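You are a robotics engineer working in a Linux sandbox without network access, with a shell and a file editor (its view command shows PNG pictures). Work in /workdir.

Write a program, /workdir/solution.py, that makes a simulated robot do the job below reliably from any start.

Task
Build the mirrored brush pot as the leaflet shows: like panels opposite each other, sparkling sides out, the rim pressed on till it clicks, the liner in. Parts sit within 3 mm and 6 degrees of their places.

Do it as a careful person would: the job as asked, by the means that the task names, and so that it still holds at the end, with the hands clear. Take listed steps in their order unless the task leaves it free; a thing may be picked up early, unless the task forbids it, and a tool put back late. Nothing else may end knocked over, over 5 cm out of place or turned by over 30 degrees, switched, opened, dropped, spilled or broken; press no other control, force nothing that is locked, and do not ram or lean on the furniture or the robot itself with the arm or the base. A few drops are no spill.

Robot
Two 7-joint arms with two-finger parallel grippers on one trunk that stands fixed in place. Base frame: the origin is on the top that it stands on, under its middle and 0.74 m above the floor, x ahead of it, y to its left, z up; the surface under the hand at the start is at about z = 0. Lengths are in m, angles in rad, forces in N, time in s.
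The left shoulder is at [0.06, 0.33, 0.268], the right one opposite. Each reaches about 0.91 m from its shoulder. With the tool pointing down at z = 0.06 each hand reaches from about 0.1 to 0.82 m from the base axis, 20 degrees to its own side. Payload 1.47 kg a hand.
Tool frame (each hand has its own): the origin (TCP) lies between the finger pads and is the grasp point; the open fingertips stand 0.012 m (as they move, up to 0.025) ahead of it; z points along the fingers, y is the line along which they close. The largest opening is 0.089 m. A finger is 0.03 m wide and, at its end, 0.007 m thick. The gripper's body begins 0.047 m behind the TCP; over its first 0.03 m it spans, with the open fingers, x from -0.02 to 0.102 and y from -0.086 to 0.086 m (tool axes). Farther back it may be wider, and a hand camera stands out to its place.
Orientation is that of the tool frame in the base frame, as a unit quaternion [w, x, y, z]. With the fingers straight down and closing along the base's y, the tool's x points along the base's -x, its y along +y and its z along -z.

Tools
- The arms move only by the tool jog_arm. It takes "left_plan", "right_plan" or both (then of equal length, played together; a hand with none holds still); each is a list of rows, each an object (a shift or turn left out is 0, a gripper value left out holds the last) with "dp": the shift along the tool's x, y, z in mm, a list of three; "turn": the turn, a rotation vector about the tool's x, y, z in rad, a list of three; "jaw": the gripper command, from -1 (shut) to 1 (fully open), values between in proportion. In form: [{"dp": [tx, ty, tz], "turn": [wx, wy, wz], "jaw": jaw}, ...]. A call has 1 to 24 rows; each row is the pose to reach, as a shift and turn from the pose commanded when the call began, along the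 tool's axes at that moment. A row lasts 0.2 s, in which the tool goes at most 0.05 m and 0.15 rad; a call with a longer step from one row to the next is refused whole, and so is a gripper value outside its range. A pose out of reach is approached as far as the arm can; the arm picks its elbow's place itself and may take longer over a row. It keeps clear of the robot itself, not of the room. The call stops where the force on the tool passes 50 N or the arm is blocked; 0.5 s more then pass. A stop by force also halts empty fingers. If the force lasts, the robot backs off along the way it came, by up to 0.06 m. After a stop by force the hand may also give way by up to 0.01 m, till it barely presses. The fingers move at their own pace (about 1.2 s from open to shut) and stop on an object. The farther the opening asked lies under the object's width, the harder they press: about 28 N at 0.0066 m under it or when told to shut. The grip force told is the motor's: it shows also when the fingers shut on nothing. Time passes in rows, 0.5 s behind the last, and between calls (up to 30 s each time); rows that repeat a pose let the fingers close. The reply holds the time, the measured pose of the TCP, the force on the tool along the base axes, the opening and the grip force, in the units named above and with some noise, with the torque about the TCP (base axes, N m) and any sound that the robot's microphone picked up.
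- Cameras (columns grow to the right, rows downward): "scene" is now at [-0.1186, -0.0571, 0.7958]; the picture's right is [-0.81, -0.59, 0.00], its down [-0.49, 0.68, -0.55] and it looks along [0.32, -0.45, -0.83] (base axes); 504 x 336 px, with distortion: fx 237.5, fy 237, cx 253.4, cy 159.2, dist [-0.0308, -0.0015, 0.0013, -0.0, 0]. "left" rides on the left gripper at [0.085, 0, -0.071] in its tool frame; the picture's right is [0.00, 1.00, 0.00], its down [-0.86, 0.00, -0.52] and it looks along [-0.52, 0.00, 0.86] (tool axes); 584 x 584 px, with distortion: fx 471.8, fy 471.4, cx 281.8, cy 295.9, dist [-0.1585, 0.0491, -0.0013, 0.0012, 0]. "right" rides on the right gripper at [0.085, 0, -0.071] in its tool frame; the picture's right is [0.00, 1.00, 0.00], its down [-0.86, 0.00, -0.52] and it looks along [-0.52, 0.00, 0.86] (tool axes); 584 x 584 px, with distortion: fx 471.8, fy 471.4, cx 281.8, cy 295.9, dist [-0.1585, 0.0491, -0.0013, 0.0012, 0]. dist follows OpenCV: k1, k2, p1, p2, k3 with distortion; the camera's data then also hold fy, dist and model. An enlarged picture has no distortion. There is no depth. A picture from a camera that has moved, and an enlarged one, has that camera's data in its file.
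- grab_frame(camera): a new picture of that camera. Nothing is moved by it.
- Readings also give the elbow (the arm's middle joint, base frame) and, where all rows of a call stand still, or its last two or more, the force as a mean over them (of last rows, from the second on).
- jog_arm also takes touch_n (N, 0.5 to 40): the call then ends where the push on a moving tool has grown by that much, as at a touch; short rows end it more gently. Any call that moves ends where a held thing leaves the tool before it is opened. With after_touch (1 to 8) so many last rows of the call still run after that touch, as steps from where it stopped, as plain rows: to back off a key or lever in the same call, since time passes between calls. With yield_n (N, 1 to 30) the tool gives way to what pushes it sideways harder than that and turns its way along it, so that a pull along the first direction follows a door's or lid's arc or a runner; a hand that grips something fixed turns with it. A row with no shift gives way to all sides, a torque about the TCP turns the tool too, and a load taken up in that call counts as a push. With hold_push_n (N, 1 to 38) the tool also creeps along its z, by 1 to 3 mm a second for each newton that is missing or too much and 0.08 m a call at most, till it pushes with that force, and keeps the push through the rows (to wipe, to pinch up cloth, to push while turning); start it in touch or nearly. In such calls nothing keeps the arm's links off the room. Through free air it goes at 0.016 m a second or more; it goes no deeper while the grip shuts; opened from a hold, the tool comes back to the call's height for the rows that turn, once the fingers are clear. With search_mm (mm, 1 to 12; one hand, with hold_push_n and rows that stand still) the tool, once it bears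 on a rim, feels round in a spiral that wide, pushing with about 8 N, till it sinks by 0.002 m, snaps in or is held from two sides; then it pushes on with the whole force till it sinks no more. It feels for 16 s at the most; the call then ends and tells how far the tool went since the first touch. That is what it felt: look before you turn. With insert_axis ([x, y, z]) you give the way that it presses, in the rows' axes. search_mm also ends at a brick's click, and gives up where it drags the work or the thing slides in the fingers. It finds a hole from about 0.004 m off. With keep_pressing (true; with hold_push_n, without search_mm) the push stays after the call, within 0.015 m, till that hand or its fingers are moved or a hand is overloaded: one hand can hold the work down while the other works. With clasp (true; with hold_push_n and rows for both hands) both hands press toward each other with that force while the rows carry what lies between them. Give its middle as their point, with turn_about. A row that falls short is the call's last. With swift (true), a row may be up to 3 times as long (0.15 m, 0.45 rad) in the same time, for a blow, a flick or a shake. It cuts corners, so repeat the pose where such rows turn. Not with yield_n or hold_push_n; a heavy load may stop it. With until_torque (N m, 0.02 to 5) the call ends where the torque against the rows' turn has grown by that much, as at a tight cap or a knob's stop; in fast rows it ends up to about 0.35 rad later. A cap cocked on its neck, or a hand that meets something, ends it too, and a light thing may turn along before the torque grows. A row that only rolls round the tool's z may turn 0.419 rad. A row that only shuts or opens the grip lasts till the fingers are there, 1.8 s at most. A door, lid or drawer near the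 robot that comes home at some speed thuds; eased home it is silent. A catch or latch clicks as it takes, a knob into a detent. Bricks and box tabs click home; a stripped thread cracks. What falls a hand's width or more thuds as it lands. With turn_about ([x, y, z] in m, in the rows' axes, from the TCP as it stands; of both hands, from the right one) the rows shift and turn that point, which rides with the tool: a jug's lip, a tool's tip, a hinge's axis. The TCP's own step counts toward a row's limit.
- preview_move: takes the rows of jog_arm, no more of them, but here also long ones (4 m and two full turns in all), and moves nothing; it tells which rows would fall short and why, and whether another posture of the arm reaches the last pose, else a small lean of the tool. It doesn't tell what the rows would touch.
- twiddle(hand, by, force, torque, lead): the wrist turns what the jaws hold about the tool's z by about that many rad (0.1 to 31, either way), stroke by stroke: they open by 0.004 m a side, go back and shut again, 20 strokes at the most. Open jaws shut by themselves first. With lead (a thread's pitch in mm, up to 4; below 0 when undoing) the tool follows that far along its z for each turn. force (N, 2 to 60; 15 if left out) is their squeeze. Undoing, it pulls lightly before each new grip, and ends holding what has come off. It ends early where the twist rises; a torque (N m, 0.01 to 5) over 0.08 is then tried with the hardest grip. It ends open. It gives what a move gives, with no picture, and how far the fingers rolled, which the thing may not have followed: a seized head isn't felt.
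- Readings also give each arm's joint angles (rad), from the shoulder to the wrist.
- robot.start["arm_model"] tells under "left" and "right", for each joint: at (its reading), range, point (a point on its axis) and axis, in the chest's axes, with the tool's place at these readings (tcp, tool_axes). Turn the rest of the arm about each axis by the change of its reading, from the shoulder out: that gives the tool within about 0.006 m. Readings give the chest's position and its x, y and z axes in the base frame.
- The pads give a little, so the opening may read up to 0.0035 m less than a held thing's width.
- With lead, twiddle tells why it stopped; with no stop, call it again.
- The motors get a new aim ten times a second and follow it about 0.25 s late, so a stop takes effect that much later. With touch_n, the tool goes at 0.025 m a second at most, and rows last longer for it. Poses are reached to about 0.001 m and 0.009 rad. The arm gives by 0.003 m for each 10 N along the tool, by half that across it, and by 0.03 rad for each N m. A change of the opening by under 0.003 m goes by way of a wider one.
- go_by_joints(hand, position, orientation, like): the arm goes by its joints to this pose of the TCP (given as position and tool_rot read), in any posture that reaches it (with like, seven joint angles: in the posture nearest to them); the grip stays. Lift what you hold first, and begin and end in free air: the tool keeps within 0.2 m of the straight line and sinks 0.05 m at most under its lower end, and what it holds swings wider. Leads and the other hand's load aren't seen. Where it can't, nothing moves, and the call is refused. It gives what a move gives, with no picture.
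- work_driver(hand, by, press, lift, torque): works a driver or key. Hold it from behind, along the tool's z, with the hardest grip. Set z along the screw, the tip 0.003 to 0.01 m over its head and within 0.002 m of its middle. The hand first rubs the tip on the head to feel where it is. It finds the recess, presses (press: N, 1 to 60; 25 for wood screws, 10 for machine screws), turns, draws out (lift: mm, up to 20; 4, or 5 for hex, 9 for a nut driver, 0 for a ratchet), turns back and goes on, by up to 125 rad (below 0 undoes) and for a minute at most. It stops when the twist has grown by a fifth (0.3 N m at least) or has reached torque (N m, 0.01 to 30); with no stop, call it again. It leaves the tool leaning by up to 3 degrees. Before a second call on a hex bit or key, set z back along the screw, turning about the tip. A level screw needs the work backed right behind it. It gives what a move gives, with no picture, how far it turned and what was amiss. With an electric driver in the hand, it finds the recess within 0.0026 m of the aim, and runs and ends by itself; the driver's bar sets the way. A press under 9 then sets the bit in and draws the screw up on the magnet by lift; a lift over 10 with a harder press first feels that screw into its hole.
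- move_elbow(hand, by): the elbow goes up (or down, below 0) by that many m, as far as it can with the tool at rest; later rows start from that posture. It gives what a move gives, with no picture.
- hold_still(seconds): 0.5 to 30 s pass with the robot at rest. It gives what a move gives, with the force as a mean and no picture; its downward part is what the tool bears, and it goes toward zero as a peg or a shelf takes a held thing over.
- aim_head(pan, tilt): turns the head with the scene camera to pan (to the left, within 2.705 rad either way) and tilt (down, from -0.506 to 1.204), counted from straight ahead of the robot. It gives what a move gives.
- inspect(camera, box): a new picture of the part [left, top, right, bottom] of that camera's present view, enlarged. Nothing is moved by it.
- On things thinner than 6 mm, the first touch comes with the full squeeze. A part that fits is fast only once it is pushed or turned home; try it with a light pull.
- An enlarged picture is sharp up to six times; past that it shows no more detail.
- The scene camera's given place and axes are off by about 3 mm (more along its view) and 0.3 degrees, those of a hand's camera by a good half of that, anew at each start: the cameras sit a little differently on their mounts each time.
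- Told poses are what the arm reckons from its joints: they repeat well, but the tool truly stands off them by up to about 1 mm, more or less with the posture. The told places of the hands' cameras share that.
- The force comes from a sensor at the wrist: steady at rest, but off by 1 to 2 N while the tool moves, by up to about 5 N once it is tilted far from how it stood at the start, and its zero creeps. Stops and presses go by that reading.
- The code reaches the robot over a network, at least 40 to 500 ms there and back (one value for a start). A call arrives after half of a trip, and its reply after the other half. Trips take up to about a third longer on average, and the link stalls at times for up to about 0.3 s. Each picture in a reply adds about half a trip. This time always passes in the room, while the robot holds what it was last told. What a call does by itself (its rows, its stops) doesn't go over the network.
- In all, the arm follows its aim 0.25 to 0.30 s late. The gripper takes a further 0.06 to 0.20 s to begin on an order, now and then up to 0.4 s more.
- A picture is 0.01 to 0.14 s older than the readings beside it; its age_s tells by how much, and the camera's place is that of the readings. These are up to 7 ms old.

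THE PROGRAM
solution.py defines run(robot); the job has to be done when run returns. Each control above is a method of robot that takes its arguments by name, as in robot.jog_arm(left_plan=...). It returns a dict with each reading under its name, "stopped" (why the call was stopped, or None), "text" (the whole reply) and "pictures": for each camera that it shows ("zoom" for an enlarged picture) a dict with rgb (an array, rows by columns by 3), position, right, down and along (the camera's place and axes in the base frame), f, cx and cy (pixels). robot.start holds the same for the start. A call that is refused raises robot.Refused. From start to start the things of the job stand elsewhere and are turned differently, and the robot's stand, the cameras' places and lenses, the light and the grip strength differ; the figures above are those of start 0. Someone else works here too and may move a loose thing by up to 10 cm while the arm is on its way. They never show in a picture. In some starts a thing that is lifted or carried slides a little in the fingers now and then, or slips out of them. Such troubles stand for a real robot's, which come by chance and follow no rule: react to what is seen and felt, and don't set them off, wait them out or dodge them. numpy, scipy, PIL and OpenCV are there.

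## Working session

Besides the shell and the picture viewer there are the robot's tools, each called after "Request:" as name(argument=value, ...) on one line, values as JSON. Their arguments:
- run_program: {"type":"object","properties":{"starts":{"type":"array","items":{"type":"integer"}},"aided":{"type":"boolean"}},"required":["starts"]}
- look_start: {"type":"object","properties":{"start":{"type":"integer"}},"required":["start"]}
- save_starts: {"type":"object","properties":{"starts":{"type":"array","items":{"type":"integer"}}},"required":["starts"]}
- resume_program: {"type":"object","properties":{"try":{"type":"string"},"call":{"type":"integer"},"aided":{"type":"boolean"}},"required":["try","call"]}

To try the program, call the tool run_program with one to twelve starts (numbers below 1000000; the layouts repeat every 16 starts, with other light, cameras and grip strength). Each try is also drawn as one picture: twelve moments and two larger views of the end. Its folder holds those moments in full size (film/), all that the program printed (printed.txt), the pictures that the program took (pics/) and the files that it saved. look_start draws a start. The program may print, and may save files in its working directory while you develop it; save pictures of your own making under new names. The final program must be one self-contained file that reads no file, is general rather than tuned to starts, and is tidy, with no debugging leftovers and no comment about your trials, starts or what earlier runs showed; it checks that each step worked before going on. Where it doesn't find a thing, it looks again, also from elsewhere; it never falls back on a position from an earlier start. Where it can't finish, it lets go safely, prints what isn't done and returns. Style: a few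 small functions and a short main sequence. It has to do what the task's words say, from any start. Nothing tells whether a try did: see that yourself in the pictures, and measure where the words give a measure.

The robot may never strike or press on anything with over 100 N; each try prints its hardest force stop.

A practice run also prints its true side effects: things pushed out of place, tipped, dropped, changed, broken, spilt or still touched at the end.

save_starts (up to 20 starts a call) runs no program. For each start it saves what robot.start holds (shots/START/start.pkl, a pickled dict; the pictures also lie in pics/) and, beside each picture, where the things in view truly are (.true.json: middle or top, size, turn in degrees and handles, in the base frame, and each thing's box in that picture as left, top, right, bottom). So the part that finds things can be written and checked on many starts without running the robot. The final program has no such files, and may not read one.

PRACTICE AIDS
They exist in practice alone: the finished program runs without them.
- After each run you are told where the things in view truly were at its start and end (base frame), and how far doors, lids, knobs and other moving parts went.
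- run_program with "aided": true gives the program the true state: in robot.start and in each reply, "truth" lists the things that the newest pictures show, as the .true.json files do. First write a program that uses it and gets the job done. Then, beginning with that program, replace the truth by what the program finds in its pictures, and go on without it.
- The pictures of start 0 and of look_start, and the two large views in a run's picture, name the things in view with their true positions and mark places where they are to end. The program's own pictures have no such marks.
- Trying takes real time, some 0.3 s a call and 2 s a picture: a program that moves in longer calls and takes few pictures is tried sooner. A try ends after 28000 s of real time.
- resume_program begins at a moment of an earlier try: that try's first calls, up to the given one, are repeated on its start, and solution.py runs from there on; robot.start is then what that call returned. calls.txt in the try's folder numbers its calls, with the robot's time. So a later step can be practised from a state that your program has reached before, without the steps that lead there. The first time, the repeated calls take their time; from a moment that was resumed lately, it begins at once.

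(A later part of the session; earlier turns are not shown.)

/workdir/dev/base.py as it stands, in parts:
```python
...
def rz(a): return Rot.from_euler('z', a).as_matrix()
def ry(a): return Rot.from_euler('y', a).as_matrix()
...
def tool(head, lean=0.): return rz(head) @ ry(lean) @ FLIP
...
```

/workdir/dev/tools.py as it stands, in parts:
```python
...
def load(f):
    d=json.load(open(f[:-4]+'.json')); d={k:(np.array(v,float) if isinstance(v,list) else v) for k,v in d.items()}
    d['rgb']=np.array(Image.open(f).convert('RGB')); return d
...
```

Request:
run_program(starts=[16,17,18,19,20,21,22,23,24,25,26,27], aided=true)

```text
start 16: the program ran to its end; ended at 38 s after 23 calls; force stops 0; side effects: none; picture: runs/011_start16/film.png
truly, at the start (base frame, m): stone pot foot middle [0.213, -0.393, 0.012], turned 106.0 degrees; grooved post middle [0.194, -0.213, 0.079], turned 177.0 degrees; crushed mirror panel middle [0.289, -0.536, 0.064], turned -107.0 degrees; grooved post middle [0.191, -0.271, 0.079], turned 177.0 degrees; glitter panel middle [0.258, -0.625, 0.064], turned -107.0 degrees; grooved post middle [0.252, -0.216, 0.079], turned 177.0 degrees; crushed mirror panel middle [0.338, -0.551, 0.064], turned -107.0 degrees; grooved post middle [0.249, -0.274, 0.079], turned 177.0 degrees; glitter panel middle [0.308, -0.64, 0.064], turned -107.0 degrees; teal pot liner middle [0.113, -0.635, 0.068], turned -17.0 degrees; square pot rim middle [0.081, -0.177, 0.009], turned -176.0 degrees; braced canvas middle [0.27, 0.045, 0.008], turned 0.0 degrees; short frame moulding middle [0.275, 0.166, 0.011], turned 180.0 degrees; brush pot leaflet middle [0.545, -0.362, 0.133], turned -91.0 degrees; panel block middle [0.298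, -0.588, 0.017], turned -107.0 degrees; post block middle [0.221, -0.244, 0.012], turned -93.0 degrees
truly, at the end (base frame, m): stone pot foot middle [0.213, -0.393, 0.012], turned 106.0 degrees; crushed mirror panel middle [0.289, -0.536, 0.064], turned -107.0 degrees; glitter panel middle [0.258, -0.625, 0.064], turned -107.0 degrees; grooved post middle [0.252, -0.216, 0.079], turned 177.0 degrees; crushed mirror panel middle [0.338, -0.551, 0.064], turned -107.0 degrees; glitter panel middle [0.308, -0.64, 0.064], turned -107.0 degrees; teal pot liner middle [0.113, -0.635, 0.068], turned -17.0 degrees; square pot rim middle [0.081, -0.177, 0.009], turned -176.0 degrees; panel block middle [0.298, -0.588, 0.017], turned -107.0 degrees; short frame moulding middle [0.275, 0.166, 0.011], turned 180.0 degrees; short frame moulding middle [0.275, 0.244, 0.011], turned 180.0 degrees; braced canvas middle [0.27, 0.045, 0.008], turned 0.0 degrees; brush pot leaflet middle [0.545, -0.362, 0.133], turned -91.0 degrees

start 17: the program ran to its end; ended at 46 s after 23 calls; force stops 0; side effects: none; picture: runs/011_start17/film.png
truly, at the start (base frame, m): stone pot foot middle [0.206, -0.226, 0.012], turned -87.0 degrees; grooved post middle [0.116, -0.051, 0.079], turned -178.0 degrees; crushed mirror panel middle [0.226, -0.379, 0.064], turned -62.0 degrees; grooved post middle [0.118, -0.109, 0.079], turned -178.0 degrees; glitter panel middle [0.268, -0.463, 0.064], turned -62.0 degrees; grooved post middle [0.174, -0.049, 0.079], turned -178.0 degrees; crushed mirror panel middle [0.272, -0.354, 0.064], turned -62.0 degrees; grooved post middle [0.176, -0.107, 0.079], turned -178.0 degrees; glitter panel middle [0.314, -0.438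, 0.064], turned -62.0 degrees; square pot rim middle [0.36, -0.019, 0.009], turned -113.0 degrees; brush pot leaflet middle [0.525, -0.368, 0.133], turned -96.0 degrees; panel block middle [0.27, -0.409, 0.017], turned -62.0 degrees; post block middle [0.146, -0.079, 0.012], turned -88.0 degrees
truly, at the end (base frame, m): stone pot foot middle [0.206, -0.226, 0.012], turned -87.0 degrees; grooved post middle [0.116, -0.051, 0.079], turned -178.0 degrees; crushed mirror panel middle [0.226, -0.379, 0.064], turned -62.0 degrees; grooved post middle [0.118, -0.109, 0.079], turned -178.0 degrees; glitter panel middle [0.268, -0.463, 0.064], turned -62.0 degrees; grooved post middle [0.174, -0.049, 0.079], turned -178.0 degrees; crushed mirror panel middle [0.272, -0.354, 0.064], turned -62.0 degrees; grooved post middle [0.176, -0.107, 0.079], turned -178.0 degrees; glitter panel middle [0.314, -0.438, 0.064], turned -62.0 degrees; teal pot liner middle [0.134, -0.455, 0.068], turned 61.0 degrees; square pot rim middle [0.36, -0.019, 0.009], turned -113.0 degrees; panel block middle [0.27, -0.409, 0.017], turned -62.0 degrees; braced canvas middle [0.27, 0.195, 0.008], turned 0.0 degrees; brush pot leaflet middle [0.525, -0.368, 0.133], turned -96.0 degrees

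start 18: the program ran to its end; ended at 42 s after 23 calls; force stops 0; side effects: none; picture: runs/011_start18/film.png
truly, at the start (base frame, m): stone pot foot middle [0.197, -0.33, 0.012], turned -94.0 degrees; grooved post middle [0.206, -0.169, 0.079], turned 180.0 degrees; crushed mirror panel middle [0.136, -0.54, 0.064], turned -68.0 degrees; grooved post middle [0.206, -0.227, 0.079], turned 180.0 degrees; glitter panel middle [0.169, -0.628, 0.064], turned -68.0 degrees; crushed mirror panel middle [0.184, -0.521, 0.064], turned -68.0 degrees; grooved post middle [0.264, -0.227, 0.079], turned 180.0 degrees; glitter panel middle [0.217, -0.609, 0.064], turned -68.0 degrees; teal pot liner middle [0.318, -0.53, 0.068], turned 175.0 degrees; square pot rim middle [0.111, -0.136, 0.009], turned 81.0 degrees; braced canvas middle [0.27, 0.095, 0.008], turned 0.0 degrees; panel block middle [0.176, -0.575, 0.017], turned -68.0 degrees; post block middle [0.235, -0.198, 0.012], turned -90.0 degrees; brush pot leaflet middle [0.528, -0.343, 0.133], turned -80.0 degrees; short frame moulding middle [0.275, 0.217, 0.011], turned -180.0 degrees
truly, at the end (base frame, m): stone pot foot middle [0.197, -0.33, 0.012], turned -94.0 degrees; grooved post middle [0.206, -0.169, 0.079], turned 180.0 degrees; crushed mirror panel middle [0.136, -0.54, 0.064], turned -68.0 degrees; grooved post middle [0.206, -0.227, 0.079], turned 180.0 degrees; glitter panel middle [0.169, -0.628, 0.064], turned -68.0 degrees; crushed mirror panel middle [0.184, -0.521, 0.064], turned -68.0 degrees; grooved post middle [0.264, -0.227, 0.079], turned 180.0 degrees; glitter panel middle [0.217, -0.609, 0.064], turned -68.0 degrees; teal pot liner middle [0.318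, -0.53, 0.068], turned 175.0 degrees; square pot rim middle [0.111, -0.136, 0.009], turned 81.0 degrees; panel block middle [0.176, -0.575, 0.017], turned -68.0 degrees; short frame moulding middle [0.275, 0.217, 0.011], turned -180.0 degrees; braced canvas middle [0.27, 0.095, 0.008], turned 0.0 degrees

start 19: the program ran to its end; ended at 42 s after 23 calls; force stops 0; side effects: none; picture: runs/011_start19/film.png
truly, at the start (base frame, m): stone pot foot middle [0.22, -0.302, 0.012], turned -105.0 degrees; grooved post middle [0.161, -0.13, 0.079], turned 178.0 degrees; crushed mirror panel middle [0.257, -0.468, 0.064], turned -86.0 degrees; grooved post middle [0.158, -0.188, 0.079], turned 178.0 degrees; glitter panel middle [0.261, -0.562, 0.064], turned -86.0 degrees; grooved post middle [0.219, -0.132, 0.079], turned 178.0 degrees; crushed mirror panel middle [0.309, -0.464, 0.064], turned -86.0 degrees; grooved post middle [0.216, -0.19, 0.079], turned 178.0 degrees; glitter panel middle [0.313, -0.558, 0.064], turned -86.0 degrees; teal pot liner middle [0.159, -0.591, 0.068], turned 152.0 degrees; square pot rim middle [0.147, -0.009, 0.009], turned 105.0 degrees; panel block middle [0.285, -0.513, 0.017], turned -86.0 degrees; brush pot leaflet middle [0.526, -0.322, 0.133], turned -102.0 degrees; post block middle [0.188, -0.16, 0.012], turned -92.0 degrees; braced canvas middle [0.27, 0.145, 0.008], turned 0.0 degrees
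truly, at the end (base frame, m): stone pot foot middle [0.22, -0.302, 0.012], turned -105.0 degrees; grooved post middle [0.161, -0.13, 0.079], turned 178.0 degrees; crushed mirror panel middle [0.257, -0.468, 0.064], turned -86.0 degrees; grooved post middle [0.158, -0.188, 0.079], turned 178.0 degrees; glitter panel middle [0.261, -0.562, 0.064], turned -86.0 degrees; grooved post middle [0.219, -0.132, 0.079], turned 178.0 degrees; crushed mirror panel middle [0.309, -0.464, 0.064], turned -86.0 degrees; grooved post middle [0.216, -0.19, 0.079], turned 178.0 degrees; glitter panel middle [0.313, -0.558, 0.064], turned -86.0 degrees; teal pot liner middle [0.159, -0.591, 0.068], turned 152.0 degrees; square pot rim middle [0.147, -0.009, 0.009], turned 105.0 degrees; panel block middle [0.285, -0.513, 0.017], turned -86.0 degrees; short frame moulding middle [0.275, 0.266, 0.011], turned 180.0 degrees; braced canvas middle [0.27, 0.145, 0.008], turned 0.0 degrees; post block middle [0.188, -0.16, 0.012], turned -92.0 degrees; brush pot leaflet middle [0.526, -0.322, 0.133], turned -102.0 degrees

start 20: the program ran to its end; ended at 33 s after 23 calls; force stops 0; side effects: none; picture: runs/011_start20/film.png
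truly, at the start (base frame, m): stone pot foot middle [0.297, -0.35, 0.012], turned 75.0 degrees; grooved post middle [0.116, -0.172, 0.079], turned 174.0 degrees; crushed mirror panel middle [0.118, -0.497, 0.064], turned -81.0 degrees; grooved post middle [0.11, -0.23, 0.079], turned 174.0 degrees; glitter panel middle [0.129, -0.591, 0.064], turned -81.0 degrees; grooved post middle [0.173, -0.178, 0.079], turned 174.0 degrees; crushed mirror panel middle [0.169, -0.49, 0.064], turned -81.0 degrees; grooved post middle [0.168, -0.235, 0.079], turned 174.0 degrees; glitter panel middle [0.18, -0.583, 0.064], turned -81.0 degrees; teal pot liner middle [0.106, -0.73, 0.068], turned 41.0 degrees; square pot rim middle [0.342, -0.066, 0.009], turned 44.0 degrees; panel block middle [0.149, -0.54, 0.017], turned -81.0 degrees; braced canvas middle [0.27, 0.095, 0.008], turned 0.0 degrees; brush pot leaflet middle [0.539, -0.41, 0.133], turned -80.0 degrees; post block middle [0.142, -0.204, 0.012], turned -96.0 degrees
truly, at the end (base frame, m): stone pot foot middle [0.297, -0.35, 0.012], turned 75.0 degrees; grooved post middle [0.116, -0.172, 0.079], turned 174.0 degrees; crushed mirror panel middle [0.118, -0.497, 0.064], turned -81.0 degrees; grooved post middle [0.11, -0.23, 0.079], turned 174.0 degrees; glitter panel middle [0.129, -0.591, 0.064], turned -81.0 degrees; grooved post middle [0.173, -0.178, 0.079], turned 174.0 degrees; crushed mirror panel middle [0.169, -0.49, 0.064], turned -81.0 degrees; grooved post middle [0.168, -0.235, 0.079], turned 174.0 degrees; glitter panel middle [0.18, -0.583, 0.064], turned -81.0 degrees; teal pot liner middle [0.106, -0.73, 0.068], turned 41.0 degrees; square pot rim middle [0.342, -0.066, 0.009], turned 44.0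 degrees; panel block middle [0.149, -0.54, 0.017], turned -81.0 degrees; braced canvas middle [0.27, 0.095, 0.008], turned 0.0 degrees; post block middle [0.142, -0.204, 0.012], turned -96.0 degrees

start 21: the program ran to its end; ended at 41 s after 23 calls; force stops 0; side effects: none; picture: runs/011_start21/film.png
truly, at the start (base frame, m): stone pot foot middle [0.191, -0.39, 0.012], turned -9.0 degrees; grooved post middle [0.24, -0.189, 0.079], turned 172.0 degrees; crushed mirror panel middle [0.242, -0.571, 0.064], turned -56.0 degrees; grooved post middle [0.233, -0.247, 0.079], turned 172.0 degrees; glitter panel middle [0.292, -0.65, 0.064], turned -56.0 degrees; grooved post middle [0.298, -0.197, 0.079], turned 172.0 degrees; crushed mirror panel middle [0.285, -0.541, 0.064], turned -56.0 degrees; grooved post middle [0.29, -0.254, 0.079], turned 172.0 degrees; glitter panel middle [0.335, -0.621, 0.064], turned -56.0 degrees; teal pot liner middle [0.086, -0.526, 0.068], turned -93.0 degrees; square pot rim middle [0.064, -0.195, 0.009], turned 82.0 degrees; braced canvas middle [0.27, 0.045, 0.008], turned 0.0 degrees; panel block middle [0.289, -0.596, 0.017], turned -56.0 degrees; post block middle [0.265, -0.222, 0.012], turned -98.0 degrees; short frame moulding middle [0.275, 0.167, 0.011], turned -180.0 degrees; brush pot leaflet middle [0.528, -0.353, 0.133], turned -99.0 degrees
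truly, at the end (base frame, m): stone pot foot middle [0.191, -0.39, 0.012], turned -9.0 degrees; grooved post middle [0.24, -0.189, 0.079], turned 172.0 degrees; crushed mirror panel middle [0.242, -0.571, 0.064], turned -56.0 degrees; grooved post middle [0.233, -0.247, 0.079], turned 172.0 degrees; glitter panel middle [0.292, -0.65, 0.064], turned -56.0 degrees; grooved post middle [0.298, -0.197, 0.079], turned 172.0 degrees; crushed mirror panel middle [0.285, -0.541, 0.064], turned -56.0 degrees; grooved post middle [0.29, -0.254, 0.079], turned 172.0 degrees; glitter panel middle [0.335, -0.621, 0.064], turned -56.0 degrees; teal pot liner middle [0.086, -0.526, 0.068], turned -93.0 degrees; square pot rim middle [0.064, -0.195, 0.009], turned 82.0 degrees; panel block middle [0.289, -0.596, 0.017], turned -56.0 degrees; short frame moulding middle [0.275, 0.167, 0.011], turned -180.0 degrees; braced canvas middle [0.27, 0.045, 0.008], turned 0.0 degrees

start 22: the program ran to its end; ended at 37 s after 23 calls; force stops 0; side effects: none; picture: runs/011_start22/film.png
truly, at the start (base frame, m): stone pot foot middle [0.234, -0.387, 0.012], turned 0.0 degrees; grooved post middle [0.272, -0.215, 0.079], turned -168.0 degrees; crushed mirror panel middle [0.211, -0.546, 0.064], turned -82.0 degrees; grooved post middle [0.284, -0.271, 0.079], turned -168.0 degrees; glitter panel middle [0.22, -0.64, 0.064], turned -82.0 degrees; grooved post middle [0.328, -0.203, 0.079], turned -168.0 degrees; crushed mirror panel middle [0.262, -0.54, 0.064], turned -82.0 degrees; grooved post middle [0.341, -0.259, 0.079], turned -168.0 degrees; glitter panel middle [0.271, -0.633, 0.064], turned -82.0 degrees; teal pot liner middle [0.369, -0.444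, 0.068], turned -90.0 degrees; square pot rim middle [0.231, -0.105, 0.009], turned 172.0 degrees; braced canvas middle [0.27, 0.045, 0.008], turned 0.0 degrees; post block middle [0.306, -0.237, 0.012], turned -78.0 degrees; panel block middle [0.241, -0.59, 0.017], turned -82.0 degrees; brush pot leaflet middle [0.534, -0.36, 0.133], turned -90.0 degrees; short frame moulding middle [0.275, 0.167, 0.011], turned -180.0 degrees
truly, at the end (base frame, m): stone pot foot middle [0.234, -0.387, 0.012], turned 0.0 degrees; grooved post middle [0.272, -0.215, 0.079], turned -168.0 degrees; crushed mirror panel middle [0.211, -0.546, 0.064], turned -82.0 degrees; grooved post middle [0.284, -0.271, 0.079], turned -168.0 degrees; glitter panel middle [0.22, -0.64, 0.064], turned -82.0 degrees; grooved post middle [0.328, -0.203, 0.079], turned -168.0 degrees; crushed mirror panel middle [0.262, -0.54, 0.064], turned -82.0 degrees; grooved post middle [0.341, -0.259, 0.079], turned -168.0 degrees; glitter panel middle [0.271, -0.633, 0.064], turned -82.0 degrees; teal pot liner middle [0.369, -0.444, 0.068], turned -90.0 degrees; square pot rim middle [0.231, -0.105, 0.009], turned 172.0 degrees; panel block middle [0.241, -0.59, 0.017], turned -82.0 degrees; short frame moulding middle [0.275, 0.167, 0.011], turned -180.0 degrees; short frame moulding middle [0.275, 0.245, 0.011], turned -180.0 degrees; braced canvas middle [0.27, 0.045, 0.008], turned 0.0 degrees

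start 23: the program ran to its end; ended at 33 s after 23 calls; force stops 0; side effects: none; picture: runs/011_start23/film.png
truly, at the start (base frame, m): stone pot foot middle [0.222, -0.344, 0.012], turned 115.0 degrees; grooved post middle [0.148, -0.143, 0.079], turned 175.0 degrees; crushed mirror panel middle [0.237, -0.509, 0.064], turned -108.0 degrees; grooved post middle [0.142, -0.201, 0.079], turned 175.0 degrees; glitter panel middle [0.205, -0.597, 0.064], turned -108.0 degrees; grooved post middle [0.205, -0.148, 0.079], turned 175.0 degrees; crushed mirror panel middle [0.287, -0.525, 0.064], turned -108.0 degrees; grooved post middle [0.2, -0.206, 0.079], turned 175.0 degrees; glitter panel middle [0.254, -0.614, 0.064], turned -108.0 degrees; teal pot liner middle [0.08, -0.479, 0.068], turned 53.0 degrees; square pot rim middle [0.173, -0.038, 0.009], turned 83.0 degrees; panel block middle [0.246, -0.561, 0.017], turned -108.0 degrees; braced canvas middle [0.27, 0.095, 0.008], turned 0.0 degrees; short frame moulding middle [0.275, 0.217, 0.011], turned -180.0 degrees
truly, at the end (base frame, m): stone pot foot middle [0.222, -0.344, 0.012], turned 115.0 degrees; crushed mirror panel middle [0.237, -0.509, 0.064], turned -108.0 degrees; glitter panel middle [0.205, -0.597, 0.064], turned -108.0 degrees; crushed mirror panel middle [0.287, -0.525, 0.064], turned -108.0 degrees; glitter panel middle [0.254, -0.614, 0.064], turned -108.0 degrees; teal pot liner middle [0.08, -0.479, 0.068], turned 53.0 degrees; panel block middle [0.246, -0.561, 0.017], turned -108.0 degrees; short frame moulding middle [0.275, 0.217, 0.011], turned -180.0 degrees; short frame moulding middle [0.275, 0.295, 0.011], turned -180.0 degrees; braced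 canvas middle [0.27, 0.095, 0.008], turned 0.0 degrees; brush pot leaflet middle [0.495, -0.455, 0.133], turned -81.0 degrees; post block middle [0.174, -0.174, 0.012], turned -95.0 degrees

start 24: the program ran to its end; ended at 44 s after 23 calls; force stops 0; side effects: none; picture: runs/011_start24/film.png
truly, at the start (base frame, m): stone pot foot middle [0.244, -0.448, 0.012], turned -168.0 degrees; grooved post middle [0.193, -0.263, 0.079], turned 175.0 degrees; crushed mirror panel middle [0.251, -0.6, 0.064], turned -67.0 degrees; grooved post middle [0.188, -0.32, 0.079], turned 175.0 degrees; glitter panel middle [0.285, -0.688, 0.064], turned -67.0 degrees; grooved post middle [0.251, -0.268, 0.079], turned 175.0 degrees; crushed mirror panel middle [0.299, -0.58, 0.064], turned -67.0 degrees; grooved post middle [0.246, -0.325, 0.079], turned 175.0 degrees; glitter panel middle [0.333, -0.667, 0.064], turned -67.0 degrees; teal pot liner middle [0.083, -0.465, 0.068], turned 142.0 degrees; square pot rim middle [0.201, -0.155, 0.009], turned -151.0 degrees; braced canvas middle [0.27, -0.005, 0.008], turned 0.0 degrees; short frame moulding middle [0.275, 0.117, 0.011], turned -180.0 degrees; short frame moulding middle [0.275, 0.195, 0.011], turned -180.0 degrees; panel block middle [0.292, -0.634, 0.017], turned -67.0 degrees; post block middle [0.219, -0.294, 0.012], turned -95.0 degrees
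truly, at the end (base frame, m): stone pot foot middle [0.244, -0.448, 0.012], turned -168.0 degrees; grooved post middle [0.193, -0.263, 0.079], turned 175.0 degrees; crushed mirror panel middle [0.251, -0.6, 0.064], turned -67.0 degrees; glitter panel middle [0.285, -0.688, 0.064], turned -67.0 degrees; grooved post middle [0.251, -0.268, 0.079], turned 175.0 degrees; crushed mirror panel middle [0.299, -0.58, 0.064], turned -67.0 degrees; grooved post middle [0.246, -0.325, 0.079], turned 175.0 degrees; glitter panel middle [0.333, -0.667, 0.064], turned -67.0 degrees; teal pot liner middle [0.083, -0.465, 0.068], turned 142.0 degrees; square pot rim middle [0.201, -0.155, 0.009], turned -151.0 degrees; panel block middle [0.292, -0.634, 0.017], turned -67.0 degrees; short frame moulding middle [0.275, 0.195, 0.011], turned -180.0 degrees; short frame moulding middle [0.275, 0.117, 0.011], turned -180.0 degrees; picture frame leaflet middle [0.569, 0.42, 0.133], turned -90.0 degrees; braced canvas middle [0.27, -0.005, 0.008], turned 0.0 degrees

start 25: the program ran to its end; ended at 38 s after 23 calls; force stops 0; side effects: none; picture: runs/011_start25/film.png
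truly, at the start (base frame, m): stone pot foot middle [0.228, -0.343, 0.012], turned 66.0 degrees; grooved post middle [0.206, -0.169, 0.079], turned 180.0 degrees; crushed mirror panel middle [0.23, -0.501, 0.064], turned -78.0 degrees; grooved post middle [0.206, -0.227, 0.079], turned 180.0 degrees; glitter panel middle [0.247, -0.593, 0.064], turned -78.0 degrees; grooved post middle [0.264, -0.169, 0.079], turned 180.0 degrees; crushed mirror panel middle [0.281, -0.49, 0.064], turned -78.0 degrees; grooved post middle [0.264, -0.227, 0.079], turned 180.0 degrees; glitter panel middle [0.297, -0.583, 0.064], turned -78.0 degrees; teal pot liner middle [0.055, -0.513, 0.068], turned 124.0 degrees; square pot rim middle [0.206, -0.072, 0.009], turned 18.0 degrees; post block middle [0.235, -0.198, 0.012], turned -90.0 degrees; braced canvas middle [0.27, 0.095, 0.008], turned 0.0 degrees; panel block middle [0.264, -0.542, 0.017], turned -78.0 degrees; short frame moulding middle [0.275, 0.216, 0.011], turned 180.0 degrees
truly, at the end (base frame, m): stone pot foot middle [0.228, -0.343, 0.012], turned 66.0 degrees; grooved post middle [0.206, -0.169, 0.079], turned 180.0 degrees; crushed mirror panel middle [0.23, -0.501, 0.064], turned -78.0 degrees; grooved post middle [0.206, -0.227, 0.079], turned 180.0 degrees; glitter panel middle [0.247, -0.593, 0.064], turned -78.0 degrees; grooved post middle [0.264, -0.169, 0.079], turned 180.0 degrees; crushed mirror panel middle [0.281, -0.49, 0.064], turned -78.0 degrees; grooved post middle [0.264, -0.227, 0.079], turned 180.0 degrees; glitter panel middle [0.297, -0.583, 0.064], turned -78.0 degrees; teal pot liner middle [0.055, -0.513, 0.068], turned 124.0 degrees; square pot rim middle [0.206, -0.072, 0.009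], turned 18.0 degrees; panel block middle [0.264, -0.542, 0.017], turned -78.0 degrees; short frame moulding middle [0.275, 0.216, 0.011], turned 180.0 degrees; braced canvas middle [0.27, 0.095, 0.008], turned 0.0 degrees; brush pot leaflet middle [0.514, -0.489, 0.133], turned -74.0 degrees

start 26: the program ran to its end; ended at 38 s after 23 calls; force stops 0; side effects: none; picture: runs/011_start26/film.png
truly, at the start (base frame, m): stone pot foot middle [0.258, -0.48, 0.012], turned -89.0 degrees; grooved post middle [0.025, -0.45, 0.079], turned -163.0 degrees; crushed mirror panel middle [0.176, -0.607, 0.064], turned -93.0 degrees; grooved post middle [0.041, -0.505, 0.079], turned -163.0 degrees; glitter panel middle [0.168, -0.7, 0.064], turned -93.0 degrees; crushed mirror panel middle [0.228, -0.609, 0.064], turned -93.0 degrees; grooved post middle [0.097, -0.489, 0.079], turned -163.0 degrees; glitter panel middle [0.22, -0.703, 0.064], turned -93.0 degrees; teal pot liner middle [0.161, -0.849, 0.068], turned -78.0 degrees; square pot rim middle [0.06, -0.206, 0.009], turned -155.0 degrees; braced canvas middle [0.22, -0.055, 0.008], turned 0.0 degrees; panel block middle [0.198, -0.655, 0.017], turned -93.0 degrees; short frame moulding middle [0.225, 0.067, 0.011], turned -180.0 degrees; short frame moulding middle [0.225, 0.145, 0.011], turned -180.0 degrees; post block middle [0.061, -0.469, 0.012], turned -73.0 degrees
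truly, at the end (base frame, m): stone pot foot middle [0.258, -0.48, 0.012], turned -89.0 degrees; grooved post middle [0.025, -0.45, 0.079], turned -163.0 degrees; crushed mirror panel middle [0.176, -0.607, 0.064], turned -93.0 degrees; grooved post middle [0.041, -0.505, 0.079], turned -163.0 degrees; glitter panel middle [0.168, -0.7, 0.064], turned -93.0 degrees; grooved post middle [0.08, -0.433, 0.079], turned -163.0 degrees; crushed mirror panel middle [0.228, -0.609, 0.064], turned -93.0 degrees; grooved post middle [0.097, -0.489, 0.079], turned -163.0 degrees; glitter panel middle [0.22, -0.703, 0.064], turned -93.0 degrees; teal pot liner middle [0.161, -0.849, 0.068], turned -78.0 degrees; square pot rim middle [0.06, -0.206, 0.009], turned -155.0 degrees; panel block middle [0.198, -0.655, 0.017], turned -93.0 degrees; post block middle [0.061, -0.469, 0.012], turned -73.0 degrees; picture frame leaflet middle [0.519, 0.37, 0.133], turned -90.0 degrees; short frame moulding middle [0.225, 0.145, 0.011], turned -180.0 degrees; short frame moulding middle [0.225, 0.067, 0.011], turned -180.0 degrees

start 27: the program ran to its end; ended at 34 s after 23 calls; force stops 0; side effects: none; picture: runs/011_start27/film.png
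truly, at the start (base frame, m): stone pot foot middle [0.187, -0.389, 0.012], turned 86.0 degrees; grooved post middle [0.269, -0.221, 0.079], turned 176.0 degrees; crushed mirror panel middle [0.1, -0.537, 0.064], turned -118.0 degrees; grooved post middle [0.266, -0.279, 0.079], turned 176.0 degrees; glitter panel middle [0.053, -0.619, 0.064], turned -118.0 degrees; grooved post middle [0.327, -0.225, 0.079], turned 176.0 degrees; crushed mirror panel middle [0.146, -0.562, 0.064], turned -118.0 degrees; grooved post middle [0.323, -0.283, 0.079], turned 176.0 degrees; glitter panel middle [0.099, -0.643, 0.064], turned -118.0 degrees; teal pot liner middle [0.262, -0.63, 0.068], turned 1.0 degrees; square pot rim middle [0.208, -0.107, 0.009], turned 93.0 degrees; panel block middle [0.099, -0.59, 0.017], turned -118.0 degrees; braced canvas middle [0.27, 0.045, 0.008], turned 0.0 degrees; short frame moulding middle [0.275, 0.167, 0.011], turned -180.0 degrees; post block middle [0.296, -0.252, 0.012], turned -94.0 degrees
truly, at the end (base frame, m): stone pot foot middle [0.187, -0.389, 0.012], turned 86.0 degrees; grooved post middle [0.269, -0.221, 0.079], turned 176.0 degrees; crushed mirror panel middle [0.1, -0.537, 0.064], turned -118.0 degrees; glitter panel middle [0.053, -0.619, 0.064], turned -118.0 degrees; grooved post middle [0.327, -0.225, 0.079], turned 176.0 degrees; crushed mirror panel middle [0.146, -0.562, 0.064], turned -118.0 degrees; grooved post middle [0.323, -0.283, 0.079], turned 176.0 degrees; glitter panel middle [0.099, -0.643, 0.064], turned -118.0 degrees; teal pot liner middle [0.262, -0.63, 0.068], turned 1.0 degrees; panel block middle [0.099, -0.59, 0.017], turned -118.0 degrees; short frame moulding middle [0.275, 0.167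, 0.011], turned -180.0 degrees; short frame moulding middle [0.275, 0.245, 0.011], turned -180.0 degrees; braced canvas middle [0.27, 0.045, 0.008], turned 0.0 degrees
```

```bash
cd /workdir
python3 - <<'E'
import pickle,glob,numpy as np
from PIL import Image
W=Image.new('RGB',(2000,1500))
for i,s in enumerate(range(16,28)):
    D=pickle.load(open(f'runs/011_start{s}/data.pkl','rb'))
    for j,d in enumerate(D[:4]): W.paste(Image.fromarray(d['pic']['rgb']).resize((250,250),Image.LANCZOS),(250*(3-j)+1000*(i%2),250*(i//2)))
    print(s,D[0]['pic']['rgb'].shape,D[0]['pic']['f'],[round(d['q'][2],1) for d in D],[k for k,d in enumerate(D) if 'reach' in d['text']], np.round(D[0]['R'].T@(D[0]['pic']['position']-D[0]['p']),4), np.round(D[0]['R'].T@D[0]['pic']['along'],3))
W.save('/tmp/v.png')
E
```

```text
16 (584, 584, 3) 471.8 [-0.2, -0.0, 0.1, 0.3, -0.4, 0.0, 0.4, -0.0, -0.4] [] [ 0.0839 -0.     -0.0702] [-0.517  0.     0.856]
17 (584, 584, 3) 471.8 [-0.3, -0.2, 0.0, 0.2, -0.2, 0.1, 0.5, -0.2, -1.1] [] [ 0.0853 -0.0003 -0.0705] [-0.516  0.     0.857]
18 (584, 584, 3) 471.8 [-0.2, 0.0, 0.2, 0.3, -0.2, 0.2, 0.4, -0.5, -1.3] [] [ 0.0849  0.0005 -0.0697] [-0.517 -0.002  0.856]
19 (584, 584, 3) 471.8 [-0.2, -0.1, 0.1, 0.3, -0.2, 0.1, 0.4, -0.2, -1.1] [] [ 0.0846 -0.0003 -0.0696] [-0.517 -0.     0.856]
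20 (584, 584, 3) 471.8 [-0.2, 0.0, 0.2, 0.3, -0.2, 0.1, 0.5, -0.4, -1.3] [] [ 0.0847  0.0008 -0.0697] [-0.516 -0.001  0.857]
21 (584, 584, 3) 471.8 [-0.2, 0.0, 0.2, 0.3, -0.3, 0.0, 0.4, -0.2, -1.7] [] [ 0.0848 -0.0004 -0.0694] [-0.519 -0.002  0.855]
22 (584, 584, 3) 471.8 [-0.2, 0.0, 0.2, 0.3, -0.3, 0.1, 0.4, -0.2, -1.1] [] [ 0.0837  0.0009 -0.0701] [-0.516 -0.003  0.856]
23 (584, 584, 3) 471.8 [-0.1, 0.0, 0.2, 0.3, -0.2, 0.2, 0.4, -0.2, -0.6] [] [ 0.0846  0.0007 -0.0693] [-0.517 -0.001  0.856]
24 (584, 584, 3) 471.8 [-0.2, 0.0, 0.2, 0.3, -0.4, -0.0, 0.3, -0.2, -1.2] [] [ 0.0836 -0.0004 -0.0701] [-0.518 -0.001  0.855]
25 (584, 584, 3) 471.8 [-0.2, -0.0, 0.1, 0.3, -0.3, 0.1, 0.4, -0.2, -1.1] [] [ 0.0842 -0.0003 -0.0698] [-0.519  0.001  0.855]
26 (584, 584, 3) 471.8 [-0.2, 0.0, 0.2, 0.3, -0.4, -0.0, 0.3, -0.3, -1.2] [] [ 0.0843 -0.0002 -0.0699] [-0.516  0.     0.857]
27 (584, 584, 3) 471.8 [-0.1, 0.0, 0.2, 0.3, -0.3, 0.1, 0.4, -0.4, -1.0] [] [ 0.085  -0.0002 -0.0698] [-0.515  0.002  0.857]
```

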